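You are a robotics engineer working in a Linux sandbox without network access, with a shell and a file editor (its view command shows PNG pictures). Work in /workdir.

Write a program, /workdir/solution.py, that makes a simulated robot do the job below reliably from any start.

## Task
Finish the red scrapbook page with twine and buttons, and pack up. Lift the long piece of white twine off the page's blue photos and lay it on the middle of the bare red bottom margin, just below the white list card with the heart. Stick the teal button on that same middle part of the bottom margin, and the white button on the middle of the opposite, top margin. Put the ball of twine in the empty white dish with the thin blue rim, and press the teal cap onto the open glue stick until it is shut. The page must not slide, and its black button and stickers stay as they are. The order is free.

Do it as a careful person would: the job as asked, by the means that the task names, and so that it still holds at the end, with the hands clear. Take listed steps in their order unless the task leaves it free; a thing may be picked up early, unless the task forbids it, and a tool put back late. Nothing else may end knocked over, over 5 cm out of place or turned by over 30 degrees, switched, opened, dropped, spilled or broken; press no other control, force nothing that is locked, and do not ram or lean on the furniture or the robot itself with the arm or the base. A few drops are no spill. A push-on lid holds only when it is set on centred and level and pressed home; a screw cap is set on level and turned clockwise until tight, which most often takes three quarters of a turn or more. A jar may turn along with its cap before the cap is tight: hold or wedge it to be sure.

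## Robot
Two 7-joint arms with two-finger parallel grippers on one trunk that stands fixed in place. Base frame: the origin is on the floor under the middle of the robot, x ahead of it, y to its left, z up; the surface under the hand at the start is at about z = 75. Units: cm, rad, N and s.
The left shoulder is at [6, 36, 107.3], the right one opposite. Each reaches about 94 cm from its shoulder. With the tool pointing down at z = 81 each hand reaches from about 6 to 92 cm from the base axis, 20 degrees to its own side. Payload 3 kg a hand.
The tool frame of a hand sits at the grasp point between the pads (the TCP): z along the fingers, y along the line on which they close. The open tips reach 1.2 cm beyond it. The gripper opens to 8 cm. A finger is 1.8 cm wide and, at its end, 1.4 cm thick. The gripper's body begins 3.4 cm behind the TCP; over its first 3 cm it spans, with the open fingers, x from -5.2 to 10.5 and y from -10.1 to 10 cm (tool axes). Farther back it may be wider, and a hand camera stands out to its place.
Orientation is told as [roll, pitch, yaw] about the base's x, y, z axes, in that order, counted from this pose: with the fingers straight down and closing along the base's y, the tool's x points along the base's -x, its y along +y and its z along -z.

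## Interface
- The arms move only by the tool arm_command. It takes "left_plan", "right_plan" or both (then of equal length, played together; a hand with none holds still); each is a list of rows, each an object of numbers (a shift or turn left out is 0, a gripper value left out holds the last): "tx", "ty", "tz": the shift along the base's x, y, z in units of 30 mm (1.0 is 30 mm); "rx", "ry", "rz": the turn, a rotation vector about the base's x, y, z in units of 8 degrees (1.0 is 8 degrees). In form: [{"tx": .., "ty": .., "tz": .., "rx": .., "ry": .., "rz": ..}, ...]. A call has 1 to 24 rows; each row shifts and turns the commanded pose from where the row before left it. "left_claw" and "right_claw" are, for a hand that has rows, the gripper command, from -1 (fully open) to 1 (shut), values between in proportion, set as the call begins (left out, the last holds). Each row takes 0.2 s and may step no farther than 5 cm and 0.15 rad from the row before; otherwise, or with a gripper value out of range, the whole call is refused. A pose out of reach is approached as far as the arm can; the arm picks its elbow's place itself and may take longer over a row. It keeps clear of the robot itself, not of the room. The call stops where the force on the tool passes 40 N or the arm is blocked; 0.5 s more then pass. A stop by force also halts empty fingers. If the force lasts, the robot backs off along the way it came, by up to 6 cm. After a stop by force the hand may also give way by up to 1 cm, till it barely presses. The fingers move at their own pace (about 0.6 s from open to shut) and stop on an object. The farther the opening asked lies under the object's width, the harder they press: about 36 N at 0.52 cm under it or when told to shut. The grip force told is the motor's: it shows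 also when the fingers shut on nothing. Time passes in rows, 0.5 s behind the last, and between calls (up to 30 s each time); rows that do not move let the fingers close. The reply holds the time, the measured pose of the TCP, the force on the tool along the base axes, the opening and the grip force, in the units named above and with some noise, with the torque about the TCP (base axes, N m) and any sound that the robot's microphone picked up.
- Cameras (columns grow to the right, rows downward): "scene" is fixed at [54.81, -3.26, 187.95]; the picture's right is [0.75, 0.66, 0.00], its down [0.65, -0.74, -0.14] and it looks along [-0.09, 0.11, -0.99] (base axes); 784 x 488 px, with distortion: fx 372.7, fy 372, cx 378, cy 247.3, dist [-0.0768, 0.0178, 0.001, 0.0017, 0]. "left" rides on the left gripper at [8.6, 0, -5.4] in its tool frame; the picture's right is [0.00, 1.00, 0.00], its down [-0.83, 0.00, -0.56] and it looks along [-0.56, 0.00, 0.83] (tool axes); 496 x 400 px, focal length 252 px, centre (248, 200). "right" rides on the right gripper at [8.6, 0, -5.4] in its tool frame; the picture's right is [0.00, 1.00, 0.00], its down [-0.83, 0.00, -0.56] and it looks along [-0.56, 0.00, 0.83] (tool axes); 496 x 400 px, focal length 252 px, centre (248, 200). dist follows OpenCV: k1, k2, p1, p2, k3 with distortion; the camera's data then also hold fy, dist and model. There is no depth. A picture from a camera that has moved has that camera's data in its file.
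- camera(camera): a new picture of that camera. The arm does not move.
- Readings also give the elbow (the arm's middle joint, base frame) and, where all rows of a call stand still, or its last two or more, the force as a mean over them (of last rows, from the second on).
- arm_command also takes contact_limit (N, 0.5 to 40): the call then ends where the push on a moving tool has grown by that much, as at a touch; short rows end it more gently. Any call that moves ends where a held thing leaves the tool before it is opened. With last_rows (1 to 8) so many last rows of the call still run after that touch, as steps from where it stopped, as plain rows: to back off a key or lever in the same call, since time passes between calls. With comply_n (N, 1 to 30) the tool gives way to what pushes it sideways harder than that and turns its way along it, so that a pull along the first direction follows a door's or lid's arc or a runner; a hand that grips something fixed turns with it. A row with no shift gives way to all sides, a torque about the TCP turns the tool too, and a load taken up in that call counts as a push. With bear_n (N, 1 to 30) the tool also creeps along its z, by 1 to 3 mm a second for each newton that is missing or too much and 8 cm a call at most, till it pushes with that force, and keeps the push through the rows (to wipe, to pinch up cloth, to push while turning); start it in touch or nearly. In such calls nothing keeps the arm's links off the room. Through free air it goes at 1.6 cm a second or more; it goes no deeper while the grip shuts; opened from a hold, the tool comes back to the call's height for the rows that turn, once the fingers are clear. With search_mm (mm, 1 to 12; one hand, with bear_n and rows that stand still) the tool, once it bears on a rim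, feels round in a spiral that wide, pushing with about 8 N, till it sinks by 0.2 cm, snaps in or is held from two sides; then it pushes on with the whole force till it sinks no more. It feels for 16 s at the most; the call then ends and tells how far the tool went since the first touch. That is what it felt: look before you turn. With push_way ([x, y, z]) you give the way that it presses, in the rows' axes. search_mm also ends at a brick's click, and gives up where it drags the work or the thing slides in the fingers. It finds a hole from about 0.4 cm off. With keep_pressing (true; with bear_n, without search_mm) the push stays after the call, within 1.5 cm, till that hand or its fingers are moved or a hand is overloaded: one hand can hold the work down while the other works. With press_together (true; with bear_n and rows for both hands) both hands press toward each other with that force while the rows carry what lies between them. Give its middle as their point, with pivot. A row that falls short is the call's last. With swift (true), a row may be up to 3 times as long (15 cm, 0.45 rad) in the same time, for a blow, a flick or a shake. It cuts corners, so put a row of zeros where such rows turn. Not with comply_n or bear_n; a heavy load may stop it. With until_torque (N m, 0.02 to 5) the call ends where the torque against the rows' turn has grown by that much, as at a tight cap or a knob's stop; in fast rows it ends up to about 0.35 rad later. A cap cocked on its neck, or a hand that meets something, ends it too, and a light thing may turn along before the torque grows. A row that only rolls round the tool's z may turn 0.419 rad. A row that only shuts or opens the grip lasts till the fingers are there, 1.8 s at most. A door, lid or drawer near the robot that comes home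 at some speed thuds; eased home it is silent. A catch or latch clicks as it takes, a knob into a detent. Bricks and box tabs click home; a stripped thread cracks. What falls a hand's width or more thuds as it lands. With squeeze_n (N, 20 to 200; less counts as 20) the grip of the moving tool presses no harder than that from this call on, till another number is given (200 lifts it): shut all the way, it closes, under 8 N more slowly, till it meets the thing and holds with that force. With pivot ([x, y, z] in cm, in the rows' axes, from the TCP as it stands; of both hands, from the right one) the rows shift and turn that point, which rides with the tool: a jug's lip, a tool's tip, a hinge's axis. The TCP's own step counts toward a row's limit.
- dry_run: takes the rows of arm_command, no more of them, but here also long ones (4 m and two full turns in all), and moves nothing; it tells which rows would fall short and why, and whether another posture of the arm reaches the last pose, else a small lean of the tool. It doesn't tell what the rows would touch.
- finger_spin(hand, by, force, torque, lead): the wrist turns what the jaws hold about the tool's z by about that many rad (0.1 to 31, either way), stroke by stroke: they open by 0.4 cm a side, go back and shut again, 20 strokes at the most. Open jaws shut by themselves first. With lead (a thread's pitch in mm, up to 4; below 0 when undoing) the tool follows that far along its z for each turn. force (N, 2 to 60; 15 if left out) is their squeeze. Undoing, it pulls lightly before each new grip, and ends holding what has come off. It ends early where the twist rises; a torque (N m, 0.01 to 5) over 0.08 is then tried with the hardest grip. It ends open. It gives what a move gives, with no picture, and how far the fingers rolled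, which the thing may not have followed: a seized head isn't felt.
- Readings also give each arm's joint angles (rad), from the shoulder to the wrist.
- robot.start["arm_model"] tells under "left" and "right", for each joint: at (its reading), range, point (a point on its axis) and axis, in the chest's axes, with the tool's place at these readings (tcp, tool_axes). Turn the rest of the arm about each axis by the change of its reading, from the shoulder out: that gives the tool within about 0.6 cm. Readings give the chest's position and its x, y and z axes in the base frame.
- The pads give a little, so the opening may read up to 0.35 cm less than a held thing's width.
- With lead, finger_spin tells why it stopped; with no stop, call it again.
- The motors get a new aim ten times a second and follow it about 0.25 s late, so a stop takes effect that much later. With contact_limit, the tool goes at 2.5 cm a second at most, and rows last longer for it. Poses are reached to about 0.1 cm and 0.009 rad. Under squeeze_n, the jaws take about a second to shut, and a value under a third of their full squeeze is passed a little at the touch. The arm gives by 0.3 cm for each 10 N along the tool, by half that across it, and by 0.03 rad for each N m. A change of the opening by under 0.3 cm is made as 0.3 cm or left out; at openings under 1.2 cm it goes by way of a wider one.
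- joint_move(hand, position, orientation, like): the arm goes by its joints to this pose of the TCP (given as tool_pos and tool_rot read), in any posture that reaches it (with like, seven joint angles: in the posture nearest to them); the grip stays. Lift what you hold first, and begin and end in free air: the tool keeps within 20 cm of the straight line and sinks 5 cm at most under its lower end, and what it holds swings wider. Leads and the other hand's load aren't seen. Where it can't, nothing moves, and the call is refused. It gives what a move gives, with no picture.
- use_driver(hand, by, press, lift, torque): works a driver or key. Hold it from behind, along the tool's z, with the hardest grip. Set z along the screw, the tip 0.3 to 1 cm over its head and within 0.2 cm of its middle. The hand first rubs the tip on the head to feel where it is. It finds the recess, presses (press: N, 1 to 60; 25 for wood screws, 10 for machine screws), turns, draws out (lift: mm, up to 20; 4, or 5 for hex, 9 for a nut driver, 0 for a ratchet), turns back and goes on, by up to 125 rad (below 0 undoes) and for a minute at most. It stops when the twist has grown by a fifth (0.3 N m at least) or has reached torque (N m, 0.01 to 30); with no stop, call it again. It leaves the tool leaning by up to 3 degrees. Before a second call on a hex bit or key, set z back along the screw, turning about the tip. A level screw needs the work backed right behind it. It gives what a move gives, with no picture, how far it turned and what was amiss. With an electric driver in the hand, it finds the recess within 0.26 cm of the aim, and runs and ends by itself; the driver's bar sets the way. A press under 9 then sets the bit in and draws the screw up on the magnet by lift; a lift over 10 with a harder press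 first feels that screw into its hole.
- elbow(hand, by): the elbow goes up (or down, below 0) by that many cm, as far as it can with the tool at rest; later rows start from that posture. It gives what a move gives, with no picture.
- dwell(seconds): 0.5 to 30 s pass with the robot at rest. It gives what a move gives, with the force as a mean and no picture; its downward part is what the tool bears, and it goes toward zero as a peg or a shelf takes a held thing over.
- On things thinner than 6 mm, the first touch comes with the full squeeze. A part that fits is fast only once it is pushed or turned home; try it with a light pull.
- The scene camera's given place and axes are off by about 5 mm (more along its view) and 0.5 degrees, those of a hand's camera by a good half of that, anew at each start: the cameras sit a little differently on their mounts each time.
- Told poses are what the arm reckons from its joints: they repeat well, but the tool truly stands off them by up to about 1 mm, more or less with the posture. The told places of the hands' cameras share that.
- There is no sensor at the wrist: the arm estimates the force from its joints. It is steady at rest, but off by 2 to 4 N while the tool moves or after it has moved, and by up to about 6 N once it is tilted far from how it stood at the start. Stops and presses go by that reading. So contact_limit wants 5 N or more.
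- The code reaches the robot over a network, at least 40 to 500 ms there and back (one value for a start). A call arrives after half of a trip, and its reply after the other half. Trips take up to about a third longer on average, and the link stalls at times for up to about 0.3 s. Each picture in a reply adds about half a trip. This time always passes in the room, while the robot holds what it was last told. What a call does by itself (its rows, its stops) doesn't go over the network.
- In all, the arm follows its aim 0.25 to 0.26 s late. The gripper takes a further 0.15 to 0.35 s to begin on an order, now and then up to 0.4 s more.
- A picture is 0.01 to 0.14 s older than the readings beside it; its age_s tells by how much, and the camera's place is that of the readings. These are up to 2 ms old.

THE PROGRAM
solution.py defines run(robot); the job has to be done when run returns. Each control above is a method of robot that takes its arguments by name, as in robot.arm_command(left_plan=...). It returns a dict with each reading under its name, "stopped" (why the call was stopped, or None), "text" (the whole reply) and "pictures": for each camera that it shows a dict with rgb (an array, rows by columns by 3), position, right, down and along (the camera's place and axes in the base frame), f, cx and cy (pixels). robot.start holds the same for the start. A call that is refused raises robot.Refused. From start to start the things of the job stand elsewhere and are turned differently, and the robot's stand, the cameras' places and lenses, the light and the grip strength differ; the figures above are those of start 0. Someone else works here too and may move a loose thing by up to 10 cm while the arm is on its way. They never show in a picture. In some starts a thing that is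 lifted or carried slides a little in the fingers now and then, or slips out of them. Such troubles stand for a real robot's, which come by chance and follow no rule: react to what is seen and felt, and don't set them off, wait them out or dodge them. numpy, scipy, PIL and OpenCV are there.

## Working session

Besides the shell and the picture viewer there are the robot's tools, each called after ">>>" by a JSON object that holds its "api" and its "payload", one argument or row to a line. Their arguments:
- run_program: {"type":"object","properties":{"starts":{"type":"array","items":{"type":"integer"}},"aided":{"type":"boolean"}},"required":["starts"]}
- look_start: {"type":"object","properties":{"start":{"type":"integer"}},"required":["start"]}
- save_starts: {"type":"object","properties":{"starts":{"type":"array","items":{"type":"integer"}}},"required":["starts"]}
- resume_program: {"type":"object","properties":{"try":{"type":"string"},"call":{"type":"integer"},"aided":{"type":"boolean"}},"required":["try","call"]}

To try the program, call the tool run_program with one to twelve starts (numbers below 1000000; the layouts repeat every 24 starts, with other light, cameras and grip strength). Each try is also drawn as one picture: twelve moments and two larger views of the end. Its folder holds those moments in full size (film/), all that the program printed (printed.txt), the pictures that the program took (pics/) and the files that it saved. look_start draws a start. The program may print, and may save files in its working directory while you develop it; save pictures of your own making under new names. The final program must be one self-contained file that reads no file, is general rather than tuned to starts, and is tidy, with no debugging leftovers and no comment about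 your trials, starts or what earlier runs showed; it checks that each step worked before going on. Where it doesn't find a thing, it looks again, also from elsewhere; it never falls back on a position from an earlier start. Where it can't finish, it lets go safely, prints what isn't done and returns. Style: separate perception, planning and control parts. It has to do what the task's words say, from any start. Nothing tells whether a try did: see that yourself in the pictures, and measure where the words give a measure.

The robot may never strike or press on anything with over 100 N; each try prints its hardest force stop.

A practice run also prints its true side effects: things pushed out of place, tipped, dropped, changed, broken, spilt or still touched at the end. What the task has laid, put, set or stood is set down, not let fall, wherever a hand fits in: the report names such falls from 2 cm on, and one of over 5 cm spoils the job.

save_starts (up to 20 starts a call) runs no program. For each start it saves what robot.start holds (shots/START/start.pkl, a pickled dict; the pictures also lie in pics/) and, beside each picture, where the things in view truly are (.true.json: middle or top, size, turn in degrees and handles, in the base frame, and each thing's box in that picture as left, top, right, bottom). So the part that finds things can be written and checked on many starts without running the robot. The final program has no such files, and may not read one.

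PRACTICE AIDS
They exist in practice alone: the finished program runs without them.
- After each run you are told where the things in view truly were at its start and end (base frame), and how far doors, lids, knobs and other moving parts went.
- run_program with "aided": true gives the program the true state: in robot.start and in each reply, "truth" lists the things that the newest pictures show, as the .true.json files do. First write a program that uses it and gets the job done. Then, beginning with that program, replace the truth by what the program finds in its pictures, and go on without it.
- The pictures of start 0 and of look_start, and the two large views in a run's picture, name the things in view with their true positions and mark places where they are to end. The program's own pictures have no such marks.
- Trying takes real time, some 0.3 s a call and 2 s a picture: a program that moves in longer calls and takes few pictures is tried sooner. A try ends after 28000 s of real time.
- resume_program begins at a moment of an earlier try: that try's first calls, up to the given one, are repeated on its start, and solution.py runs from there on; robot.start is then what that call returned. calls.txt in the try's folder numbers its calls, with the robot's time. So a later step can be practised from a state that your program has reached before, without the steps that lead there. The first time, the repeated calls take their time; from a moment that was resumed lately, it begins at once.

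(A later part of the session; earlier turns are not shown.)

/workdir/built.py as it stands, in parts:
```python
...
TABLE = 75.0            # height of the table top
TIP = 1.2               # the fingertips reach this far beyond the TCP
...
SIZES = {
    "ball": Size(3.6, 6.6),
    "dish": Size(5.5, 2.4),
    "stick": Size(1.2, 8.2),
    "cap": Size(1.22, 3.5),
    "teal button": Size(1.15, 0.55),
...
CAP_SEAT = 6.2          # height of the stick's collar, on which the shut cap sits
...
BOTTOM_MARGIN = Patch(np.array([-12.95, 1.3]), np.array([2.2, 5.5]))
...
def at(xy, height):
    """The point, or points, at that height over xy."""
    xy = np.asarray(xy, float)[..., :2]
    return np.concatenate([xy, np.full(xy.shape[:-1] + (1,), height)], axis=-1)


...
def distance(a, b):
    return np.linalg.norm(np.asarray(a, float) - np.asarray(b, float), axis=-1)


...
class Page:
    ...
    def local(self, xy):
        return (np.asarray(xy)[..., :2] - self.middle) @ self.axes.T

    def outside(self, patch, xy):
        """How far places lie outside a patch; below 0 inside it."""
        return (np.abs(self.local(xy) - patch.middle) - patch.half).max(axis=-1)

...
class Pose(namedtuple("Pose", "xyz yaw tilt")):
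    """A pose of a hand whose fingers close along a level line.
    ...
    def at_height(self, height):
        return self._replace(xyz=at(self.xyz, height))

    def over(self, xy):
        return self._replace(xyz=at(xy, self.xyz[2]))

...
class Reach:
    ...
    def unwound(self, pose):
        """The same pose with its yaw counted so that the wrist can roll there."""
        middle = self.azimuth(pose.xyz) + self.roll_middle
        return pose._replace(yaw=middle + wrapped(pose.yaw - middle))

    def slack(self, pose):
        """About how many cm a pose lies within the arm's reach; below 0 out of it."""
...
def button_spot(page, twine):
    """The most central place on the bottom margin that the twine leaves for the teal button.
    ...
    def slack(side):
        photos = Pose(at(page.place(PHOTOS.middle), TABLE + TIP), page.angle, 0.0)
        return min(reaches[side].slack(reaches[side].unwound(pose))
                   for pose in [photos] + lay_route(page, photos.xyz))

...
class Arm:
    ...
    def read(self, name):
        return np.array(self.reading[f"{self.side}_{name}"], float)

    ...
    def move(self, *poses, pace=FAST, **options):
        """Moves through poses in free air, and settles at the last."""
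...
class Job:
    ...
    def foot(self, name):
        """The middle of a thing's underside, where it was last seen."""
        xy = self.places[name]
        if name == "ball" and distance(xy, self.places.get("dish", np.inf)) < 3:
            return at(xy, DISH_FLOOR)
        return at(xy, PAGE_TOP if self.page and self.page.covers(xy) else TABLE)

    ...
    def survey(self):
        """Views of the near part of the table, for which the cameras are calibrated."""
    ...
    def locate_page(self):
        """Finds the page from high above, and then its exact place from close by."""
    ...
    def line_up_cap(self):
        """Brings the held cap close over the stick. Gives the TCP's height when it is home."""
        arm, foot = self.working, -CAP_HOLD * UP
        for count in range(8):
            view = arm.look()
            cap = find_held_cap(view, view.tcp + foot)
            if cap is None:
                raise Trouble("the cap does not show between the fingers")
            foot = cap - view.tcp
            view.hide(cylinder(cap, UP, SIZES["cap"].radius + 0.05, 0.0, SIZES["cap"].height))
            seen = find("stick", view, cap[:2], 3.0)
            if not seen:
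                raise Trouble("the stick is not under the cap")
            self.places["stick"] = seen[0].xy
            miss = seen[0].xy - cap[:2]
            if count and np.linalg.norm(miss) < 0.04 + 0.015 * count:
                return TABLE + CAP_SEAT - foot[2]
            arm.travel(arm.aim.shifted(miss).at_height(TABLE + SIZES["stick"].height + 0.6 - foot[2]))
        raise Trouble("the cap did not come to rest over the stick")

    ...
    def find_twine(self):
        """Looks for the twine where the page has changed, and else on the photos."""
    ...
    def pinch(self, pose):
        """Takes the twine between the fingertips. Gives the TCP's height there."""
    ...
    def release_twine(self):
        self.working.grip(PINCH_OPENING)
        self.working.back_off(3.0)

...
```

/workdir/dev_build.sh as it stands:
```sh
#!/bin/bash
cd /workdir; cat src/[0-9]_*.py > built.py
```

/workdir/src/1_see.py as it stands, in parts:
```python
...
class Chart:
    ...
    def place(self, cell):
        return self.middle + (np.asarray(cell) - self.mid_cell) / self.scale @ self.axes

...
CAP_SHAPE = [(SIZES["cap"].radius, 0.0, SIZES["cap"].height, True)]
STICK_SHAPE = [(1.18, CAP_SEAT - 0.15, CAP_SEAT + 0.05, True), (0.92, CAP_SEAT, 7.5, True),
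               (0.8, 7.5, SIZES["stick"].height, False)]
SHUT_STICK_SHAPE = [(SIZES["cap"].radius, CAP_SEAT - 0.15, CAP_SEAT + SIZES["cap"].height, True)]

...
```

```bash
cd /workdir && python - <<'E'
def sub(f,a,b):
    s=open(f).read(); assert s.count(a)==1,(f,a,s.count(a)); open(f,'w').write(s.replace(a,b))
P,C,J,S='src/3_plan.py','src/4_control.py','src/5_job.py','src/1_see.py'
sub(S,'''STICK_SHAPE = [(1.18, CAP_SEAT - 0.15, CAP_SEAT + 0.05, True), (0.92, CAP_SEAT, 7.5, True),
               (0.8, 7.5, SIZES["stick"].height, False)]
SHUT_STICK_SHAPE = [(SIZES["cap"].radius, CAP_SEAT - 0.15,''','''STICK_SHAPE = [(1.17, 5.85, 6.1, True), (0.92, 6.1, 7.3, True), (0.82, 7.3, SIZES["stick"].height, False)]
SHUT_STICK_SHAPE = [(SIZES["cap"].radius, CAP_SEAT - 0.3,''')
sub(J,'''            if count and np.linalg.norm(miss) < 0.04 + 0.015 * count:''','''            if count and np.linalg.norm(miss) < 0.05 + 0.02 * count:''')
sub(J,'''SIZES["stick"].height + 0.6 - foot[2]))''','''SIZES["stick"].height + 1.3 - foot[2]))''')
E
./dev_build.sh
cat > dev_lay.py <<'E'
"""Lay experiments: one pinch place, several routes."""
import numpy as np, built as B, dev_run
from built import *
def experiment(plans):
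    state={}
    def tweak(n,spy): state['n']=n; state['spy']=spy; spy.f.write(f'variant {n}\n')
    def main(job):
        spy=state['spy']; s,routes=plans[state['n']%len(plans)]
        job.SURVEY={'right':job.SURVEY['right']}; job.survey(); job.locate_page(); tw=job.find_twine(); page=job.page; arm=job.working
        if page.local(tw[0])[0]<page.local(tw[-1])[0]: tw=tw[::-1]
        def pose_at(tw,i):
            i=int(np.clip(i,3,len(tw)-4)); a=tw[i+3]-tw[i-3]; return Pose(at(tw[i-2:i+3].mean(0),TABLE+TIP),np.arctan2(a[1],a[0]),0.0)
        pose=pose_at(tw,len(tw)-1-round((22-s)/0.2))
        for k,route in enumerate(routes):
            # route: (u,l,height,heading of the twine toward E in page axes, degrees)
            ps=[Pose(at(page.place(BOTTOM_MARGIN.middle+(u,l)),TABLE+TIP+h),page.angle+np.radians(d),0.0) for u,l,h,d in route]
            best=None
            for flip in (0,np.pi):
                q=[arm.reach.unwound(p._replace(yaw=p.yaw+flip)) for p in [pose]+ps]
                sl=min(arm.reach.slack(p) for p in q)-10*(np.abs(np.diff([p.yaw for p in q[1:]])).max()>3.3)
                if best is None or sl>best[0]: best=sl,q,flip
            sl,q,flip=best
            spy.f.write(f'trial {k} s {s} flip {flip:.1f} slack {sl:.1f} at {page.local(pose.xyz)-BOTTOM_MARGIN.middle} {route}\n')
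            job.pinch(q[0])
            arm.move(arm.aim.at_height(q[1].xyz[2]),pace=1.5)
            arm.move(q[1].over(page.place((page.local(q[1].xyz)[0],page.local(pose.xyz)[1]))),q[1],pace=2.0)
            arm.move(*q[2:],pace=0.7)
            job.release_twine(); tw=job.find_twine()
            spy.f.write('result share %.2f mid %s gap %.2f len %d\n'%((page.outside(BOTTOM_MARGIN,tw)<0.1).mean(),page.local(tw).mean(0)-BOTTOM_MARGIN.middle,button_spot(page,tw)[1],len(tw)))
            pose=ps[-1].at_height(TABLE+TIP)
            d=distance(tw,pose.xyz[:2])
            if d.min()<1.2:
                p=pose_at(tw,d.argmin())
                pose=p if np.cos(p.yaw-pose.yaw)>0 else p._replace(yaw=p.yaw+np.pi)
    return tweak,main
E
cat > solution.py <<'E'
import sys; sys.path.insert(0,'/workdir')
import numpy as np, dev_run, dev_lay
def R(h,u0,l0,mid,end):
    return [(u0,l0,h+2,end[2]),(u0,l0,h,end[2]),(*mid,end[2]),(end[0],end[1],0.7,end[2]),(end[0],end[1],0.25,end[2])]
A=(19.6,[R(16,-1.0,-9,(-0.5,5,4),(1.4,2,-90)),R(16,-1.0,-9,(-0.5,5,4),(1.4,2,-60)),R(16,-1.0,-9,(-0.5,5,4),(1.4,2,-120)),
         R(16,-1.0,-9,(-0.5,3,4),(1.4,3,-90)),R(16,-1.0,-9,(0,4,4),(0.5,5,60)),R(16,-1.0,-9,(-1,6,2),(1.4,1,-90))])
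Bv=(15.2,[R(13,-1.2,-9,(-0.8,2,3),(0.5,4,10)),R(13,-1.2,-9,(-0.8,2,3),(0.5,4,-30)),R(13,-1.2,-9,(-0.8,2,3),(0.5,4,-60)),
          R(13,-1.2,-9,(-0.8,2,3),(0.0,3,50)),R(13,-1.2,-9,(-0.8,3,3),(1.0,3,-60)),R(13,-1.2,-9,(-0.8,3,3),(0.0,3,90))])
def run(robot): dev_run.run(robot,*dev_lay.experiment([A,Bv]))
E
rm -rf /tmp/tickets/*
```

```text
(no output)
```

>>> {"api": "run_program", "payload": {
  "starts": [0,1]
}}

```text
start 0: the program ran to its end; ended at 294 s after 109 calls; force stops 0; side effects: none; picture: runs/022_start0/film.png
truly, at the start (base frame, cm): long piece of twine middle [67.8, -3.1, 75.5]; page bottom margin top [56.8, 5.4, 75.0], turned -95.0 degrees; self-adhesive button middle [47.9, -3.6, 75.3], turned -9.0 degrees; page top margin top [82.5, -0.4, 75.0], turned -95.0 degrees; self-adhesive button middle [40.6, 12.3, 75.3], turned 81.0 degrees; ball of twine middle [43.7, 24.4, 78.3], turned 23.0 degrees; bead dish middle [40.9, 46.6, 76.2], turned -70.0 degrees; glue stick middle [37.7, -15.9, 79.1], turned -59.0 degrees; self-adhesive button middle [67.0, -28.5, 75.3], turned -90.0 degrees; self-adhesive button middle [67.5, -33.5, 75.3], turned -65.0 degrees; card middle [76.0, -33.0, 75.0], turned -86.0 degrees; glue stick cap middle [42.0, -24.0, 76.7], turned -90.0 degrees; ticket booth sticker middle [68.3, -8.1, 75.6], turned -90.0 degrees; brown tape roll middle [68.7, 28.6, 75.3], turned -90.0 degrees; paper film frame middle [63.2, 35.6, 75.3], its own corners [[61.7, 36.1, 75.2], [62.1, 34.4, 75.2], [64.6, 35.1, 75.3], [64.2, 36.9, 75.3]], 100% lying open; film strip paper middle [59.3, 33.9, 75.0], its own corners [[56.6, 34.8, 75.0], [57.7, 31.6, 75.0], [62.0, 33.1, 75.0], [61.0, 36.3, 75.0]], 100%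 lying open
truly, at the end (base frame, cm): long piece of twine middle [56.7, 6.8, 75.1]; page bottom margin top [56.8, 5.5, 75.0], turned -95.0 degrees; self-adhesive button middle [47.9, -3.6, 75.3], turned -9.0 degrees; page top margin top [82.5, -0.4, 75.0], turned -95.0 degrees; self-adhesive button middle [40.6, 12.3, 75.3], turned 81.0 degrees; ball of twine middle [43.7, 24.4, 78.3], turned 23.0 degrees; bead dish middle [40.9, 46.6, 76.2], turned -70.0 degrees; glue stick middle [37.7, -15.9, 79.1], turned -59.0 degrees; self-adhesive button middle [62.1, 7.5, 75.4], turned -70.0 degrees; heart sticker middle [65.3, 5.0, 75.2], turned -90.0 degrees; short piece of twine middle [64.1, 8.7, 75.3]; scrapbook page middle [69.7, 3.0, 75.2], turned -95.0 degrees; ticket booth sticker middle [68.3, -8.1, 75.6], turned -90.0 degrees; star sticker middle [80.3, 10.0, 75.3], turned -90.0 degrees; brown tape roll middle [68.7, 28.6, 75.3], turned -90.0 degrees; checked paper scrap middle [91.2, 8.0, 75.0], its own corners [[90.1, 12.5, 75.0], [88.8, 4.1, 75.0], [92.3, 3.5, 75.0], [93.6, 11.9, 75.0]], 100% lying open

start 1: the program ran to its end; ended at 310 s after 106 calls; force stops 0; side effects: none; picture: runs/022_start1/film.png
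truly, at the start (base frame, cm): long piece of twine middle [72.8, -18.0, 75.5]; page bottom margin top [61.8, -9.5, 75.0], turned -95.0 degrees; self-adhesive button middle [51.8, -29.2, 75.3], turned -123.0 degrees; page top margin top [87.5, -15.4, 75.0], turned -95.0 degrees; self-adhesive button middle [40.5, -1.6, 75.3], turned 165.0 degrees; ball of twine middle [47.7, 20.2, 78.3], turned 154.0 degrees; bead dish middle [44.1, 42.9, 76.2], turned 176.0 degrees; glue stick middle [38.2, -34.8, 79.1], turned -122.0 degrees; paper film frame middle [68.2, 20.6, 75.3], its own corners [[66.7, 21.2, 75.2], [67.1, 19.4, 75.2], [69.6, 20.1, 75.3], [69.2, 21.9, 75.3]], 100% lying open; film strip paper middle [64.3, 19.0, 75.0], its own corners [[61.6, 19.8, 75.0], [62.7, 16.6, 75.0], [67.0, 18.1, 75.0], [66.0, 21.4, 75.0]], 100% lying open; brown tape roll middle [73.7, 13.6, 75.3], turned -90.0 degrees; paper camera middle [64.3, 21.2, 75.2], its own corners [[62.5, 23.4, 75.2], [61.4, 20.8, 75.2], [66.1, 19.0, 75.2], [67.2, 21.5, 75.3]], 100% lying open; paper pennant middle [64.6, 21.7, 75.2], its own corners [[63.3, 21.7, 75.2], [63.3, 21.5, 75.2], [66.3, 20.5, 75.3], [65.4, 23.1, 75.2]], 100% lying open; paper clock face middle [64.5, 21.6, 75.1], its own corners [[63.1, 23.0, 75.1], [63.1, 20.1, 75.1], [66.0, 20.2, 75.2], [66.0, 23.1, 75.2]], 100% lying open; round paper tag middle [67.7, 22.9, 75.3], its own corners [[65.7, 24.8, 75.2], [65.7, 20.8, 75.3], [69.7, 21.0, 75.4], [69.7, 25.1, 75.3]], 100% lying open; spare zip pull middle [73.9, 23.5, 75.5], turned -116.0 degrees
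truly, at the end (base frame, cm): long piece of twine middle [61.3, -8.5, 75.1]; page bottom margin top [61.4, -9.4, 75.0], turned -95.0 degrees; self-adhesive button middle [51.8, -29.2, 75.3], turned -123.0 degrees; page top margin top [87.2, -15.0, 75.0], turned -95.0 degrees; self-adhesive button middle [40.5, -1.6, 75.3], turned 165.0 degrees; ball of twine middle [47.7, 20.2, 78.3], turned 154.0 degrees; bead dish middle [44.1, 42.9, 76.2], turned 176.0 degrees; heart sticker middle [69.9, -9.8, 75.2], turned -89.0 degrees; self-adhesive button middle [66.7, -7.3, 75.4], turned -69.0 degrees; short piece of twine middle [68.8, -6.2, 75.3]; scrapbook page middle [74.3, -11.8, 75.2], turned -95.0 degrees; ticket booth sticker middle [73.1, -22.9, 75.6], turned -89.0 degrees; star sticker middle [84.8, -4.6, 75.3], turned -89.0 degrees; brown tape roll middle [73.7, 13.6, 75.3], turned -90.0 degrees; checked paper scrap middle [96.2, -7.0, 75.0], its own corners [[95.1, -2.5, 75.0], [93.8, -10.9, 75.0], [97.3, -11.5, 75.0], [98.6, -3.1, 75.0]], 100% lying open; film strip paper middle [64.3, 19.0, 75.0], its own corners [[61.6, 19.8, 75.0], [62.7, 16.6, 75.0], [67.0, 18.1, 75.0], [66.0, 21.4, 75.0]], 100% lying open
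```

```bash
cd /workdir; grep -h -E '^(variant|trial|result|Trace|built|cpu)|drift' runs/022_start[01]/log.txt | cut -c1-60; python dev_charts.py 022_0:all 022_1:all
```

```text
variant 1
   drift [ 0.03 -0.19]
trial 0 s 15.2 flip 0.0 slack 5.8 at [ 7.72 -8.16] [(-1.2, -
   drift [0.03 0.02]
result share 0.52 mid [-0.8   0.05] gap 0.37 len 110
trial 1 s 15.2 flip 3.1 slack 6.2 at [0.5  4.13] [(-1.2, -9,
   drift [ 0.02 -0.02]
result share 0.66 mid [-0.95  0.1 ] gap 0.35 len 115
trial 2 s 15.2 flip 3.1 slack 6.2 at [0.56 4.18] [(-1.2, -9,
   drift [0.02 0.01]
result share 0.95 mid [-0.53  0.94] gap 0.36 len 109
trial 3 s 15.2 flip 0.0 slack 5.1 at [0.7  4.09] [(-1.2, -9,
   drift [ 0.04 -0.01]
result share 0.94 mid [-0.33  1.09] gap 0.38 len 111
trial 4 s 15.2 flip 0.0 slack -1.7 at [0.19 3.07] [(-1.2, -9
   drift [0.02 0.01]
result share 0.94 mid [-0.44  1.08] gap 0.35 len 108
trial 5 s 15.2 flip 0.0 slack -3.6 at [1.31 3.24] [(-1.2, -9
   drift [0.04 0.04]
result share 0.94 mid [-0.2   1.32] gap 0.35 len 107
cpu 15
variant 0
   drift [0.23 0.09]
trial 0 s 19.6 flip 3.1 slack 2.9 at [ 8.61 -4.63] [(-1.0, -
   drift [0.01 0.07]
result share 0.88 mid [-0.27  0.73] gap 0.37 len 114
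trial 1 s 19.6 flip 3.1 slack 5.3 at [1.76 1.99] [(-1.0, -9,
   drift [0.04 0.07]
result share 0.91 mid [-0.13  0.75] gap 0.37 len 112
trial 2 s 19.6 flip 3.1 slack 5.3 at [1.92 1.84] [(-1.0, -9,
   drift [-0.11  0.08]
result share 0.90 mid [-0.29  0.62] gap 0.39 len 114
trial 3 s 19.6 flip 3.1 slack 5.4 at [1.86 1.95] [(-1.0, -9,
   drift [-0.28  0.11]
result share 0.85 mid [-0.47  0.6 ] gap 0.34 len 115
trial 4 s 19.6 flip 0.0 slack -7.7 at [1.76 2.95] [(-1.0, -9
   drift [-0.41  0.12]
result share 0.83 mid [-0.58  0.6 ] gap 0.37 len 114
trial 5 s 19.6 flip 3.1 slack 5.2 at [0.4  4.88] [(-1.0, -9,
   drift [-0.41  0.09]
result share 0.84 mid [-0.66  0.66] gap 0.37 len 115
cpu 16
022_0 6 variant 1
022_1 6 variant 0
```

View /workdir/view/a.png

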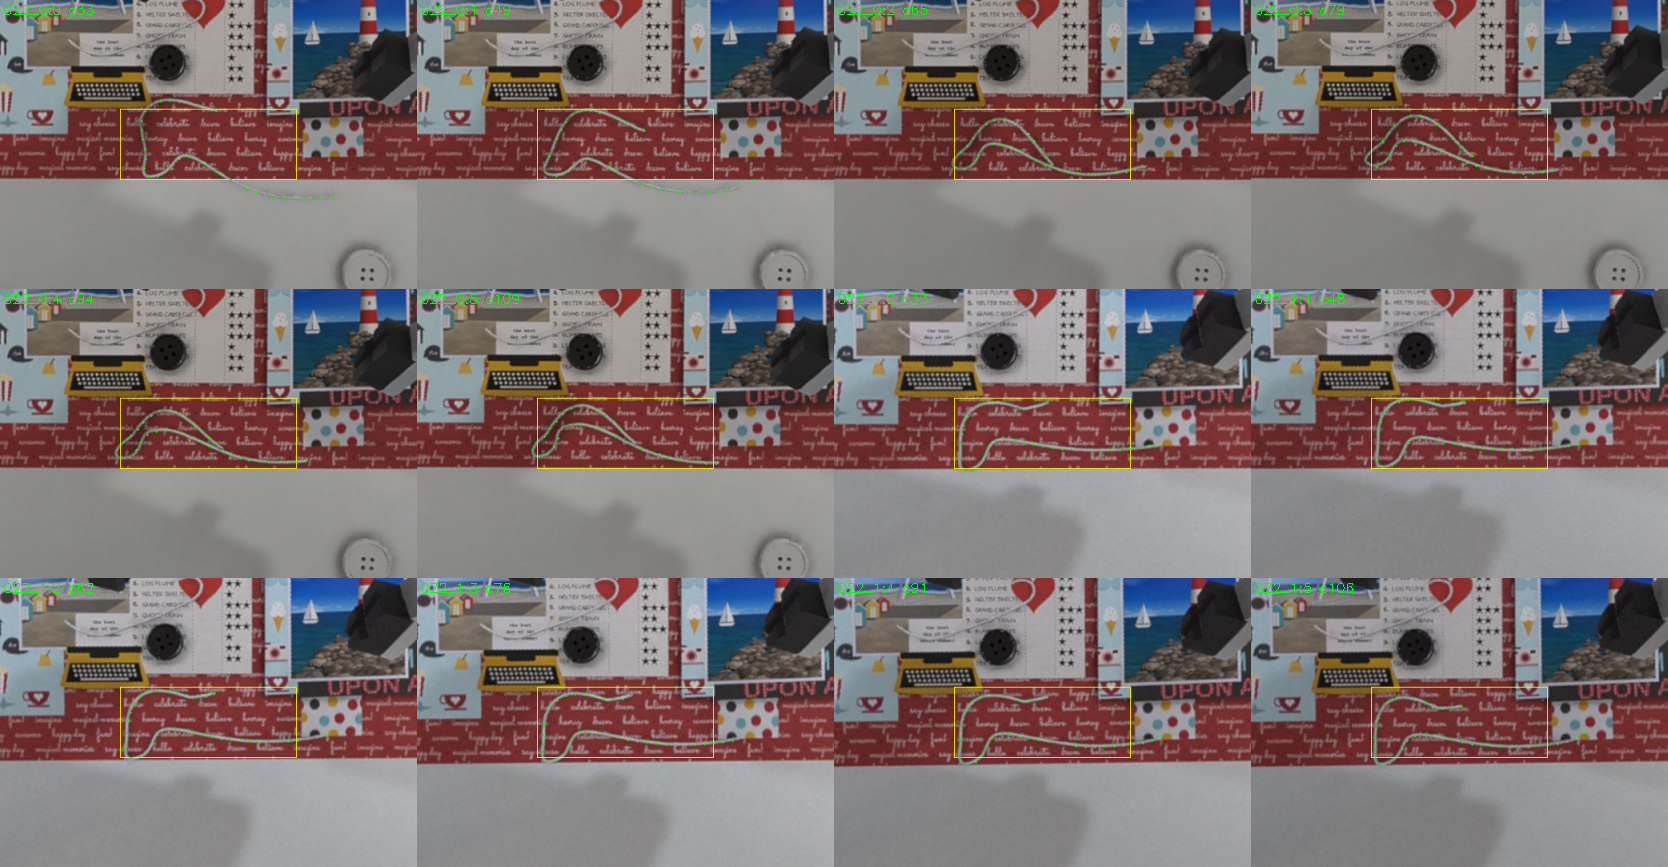

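```bash
cd /workdir && for s in 0 1; do python dev_log.py 022_$s 0 999 'TOUCH|pinch/grip.*1.0\}|back_off.*r3|REFUSED' | cut -c1-130; done
```

```text
23 pinch/lower_to_touch r22 {cl5.0} t50.7 p[63.83 -3.27 76.61] F[0.1 -0.7 1.5] w1.0 TOUCH13
24 pinch/grip r1 {sq200, 1.0} t51.9 p[63.83 -3.27 76.62] F[0.4 -0.2 1.2] w0.0
38 pinch/lower_to_touch r23 {cl5.0} t93.3 p[57.75 9.59 76.21] F[-1. 0.6 1.3] w1.0 TOUCH20
39 pinch/grip r1 {sq200, 1.0} t94.6 p[57.75 9.59 76.21] F[-0.1 -0.5 0.8] w0.0
54 pinch/lower_to_touch r22 {cl5.0} t138.6 p[57.88 9.71 76.21] F[1. -0.4 1.8] w1.0 TOUCH19
55 pinch/grip r1 {sq200, 1.0} t139.9 p[57.8 9.69 76.24] F[-0.1 0.3 -0.5] w0.0
69 pinch/lower_to_touch r22 {cl5.0} t178.7 p[57.93 9.57 76.37] F[0. -1.8 1.] w0.9 TOUCH17
70 pinch/grip r1 {sq200, 1.0} t179.9 p[57.93 9.57 76.39] F[0.5 -1.5 1.2] w0.0
83 pinch/lower_to_touch r22 {cl5.0} t219.2 p[57.37 8.66 76.35] F[0.1 -0.9 0.5] w0.92 TOUCH16
84 pinch/grip r1 {sq200, 1.0} t224.8 p[57.37 8.67 76.37] F[0.6 -0.6 0.6] w0.0
98 pinch/lower_to_touch r22 {cl5.0} t265.0 p[58.55 8.68 76.38] F[0.4 -1.5 1.1] w0.92 TOUCH16
99 pinch/grip r1 {sq200, 1.0} t266.1 p[58.55 8.68 76.39] F[0.9 -1.6 0.7] w0.0
23 pinch/lower_to_touch r21 {cl5.0} t55.6 p[70.07 -14.86 76.67] F[-0.7 -1.2 -1.2] w0.91 TOUCH13
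24 pinch/grip r1 {sq200, 1.0} t56.9 p[70.07 -14.86 76.67] F[-0.9 -0.7 -1.] w0.0
37 pinch/lower_to_touch r22 {cl5.0} t101.5 p[63.85 -7.54 76.4] F[-1.7 -0.9 2.2] w0.98 TOUCH17
38 pinch/grip r1 {sq200, 1.0} t102.9 p[63.83 -7.63 76.42] F[0.8 -0.4 2.8] w0.0
52 pinch/lower_to_touch r22 {cl5.0} t146.3 p[63.95 -7.76 76.88] F[0.2 -0.4 1.9] w0.98 TOUCH8
53 pinch/grip r1 {sq200, 1.0} t147.7 p[63.95 -7.76 76.87] F[0.5 -0.3 0.8] w0.0
66 pinch/lower_to_touch r22 {cl5.0} t188.6 p[63.82 -7.67 76.89] F[-0.9 -2.4 1.2] w0.98 TOUCH10
67 pinch/grip r1 {sq200, 1.0} t189.8 p[63.82 -7.66 76.89] F[-0.1 -1.9 -0.5] w0.0
80 pinch/lower_to_touch r22 {cl5.0} t229.2 p[63.91 -6.7 76.87] F[0.2 -2. 2.2] w0.94 TOUCH10
81 pinch/grip r1 {sq200, 1.0} t230.6 p[63.91 -6.7 76.87] F[0.6 -2. 1.5] w0.0
96 pinch/lower_to_touch r22 {cl5.0} t278.4 p[62.7 -4.57 76.45] F[-0.2 -1.9 2.] w1.01 TOUCH15
97 pinch/grip r1 {sq200, 1.0} t279.8 p[62.7 -4.57 76.45] F[0.2 -1.8 1.8] w0.0
```

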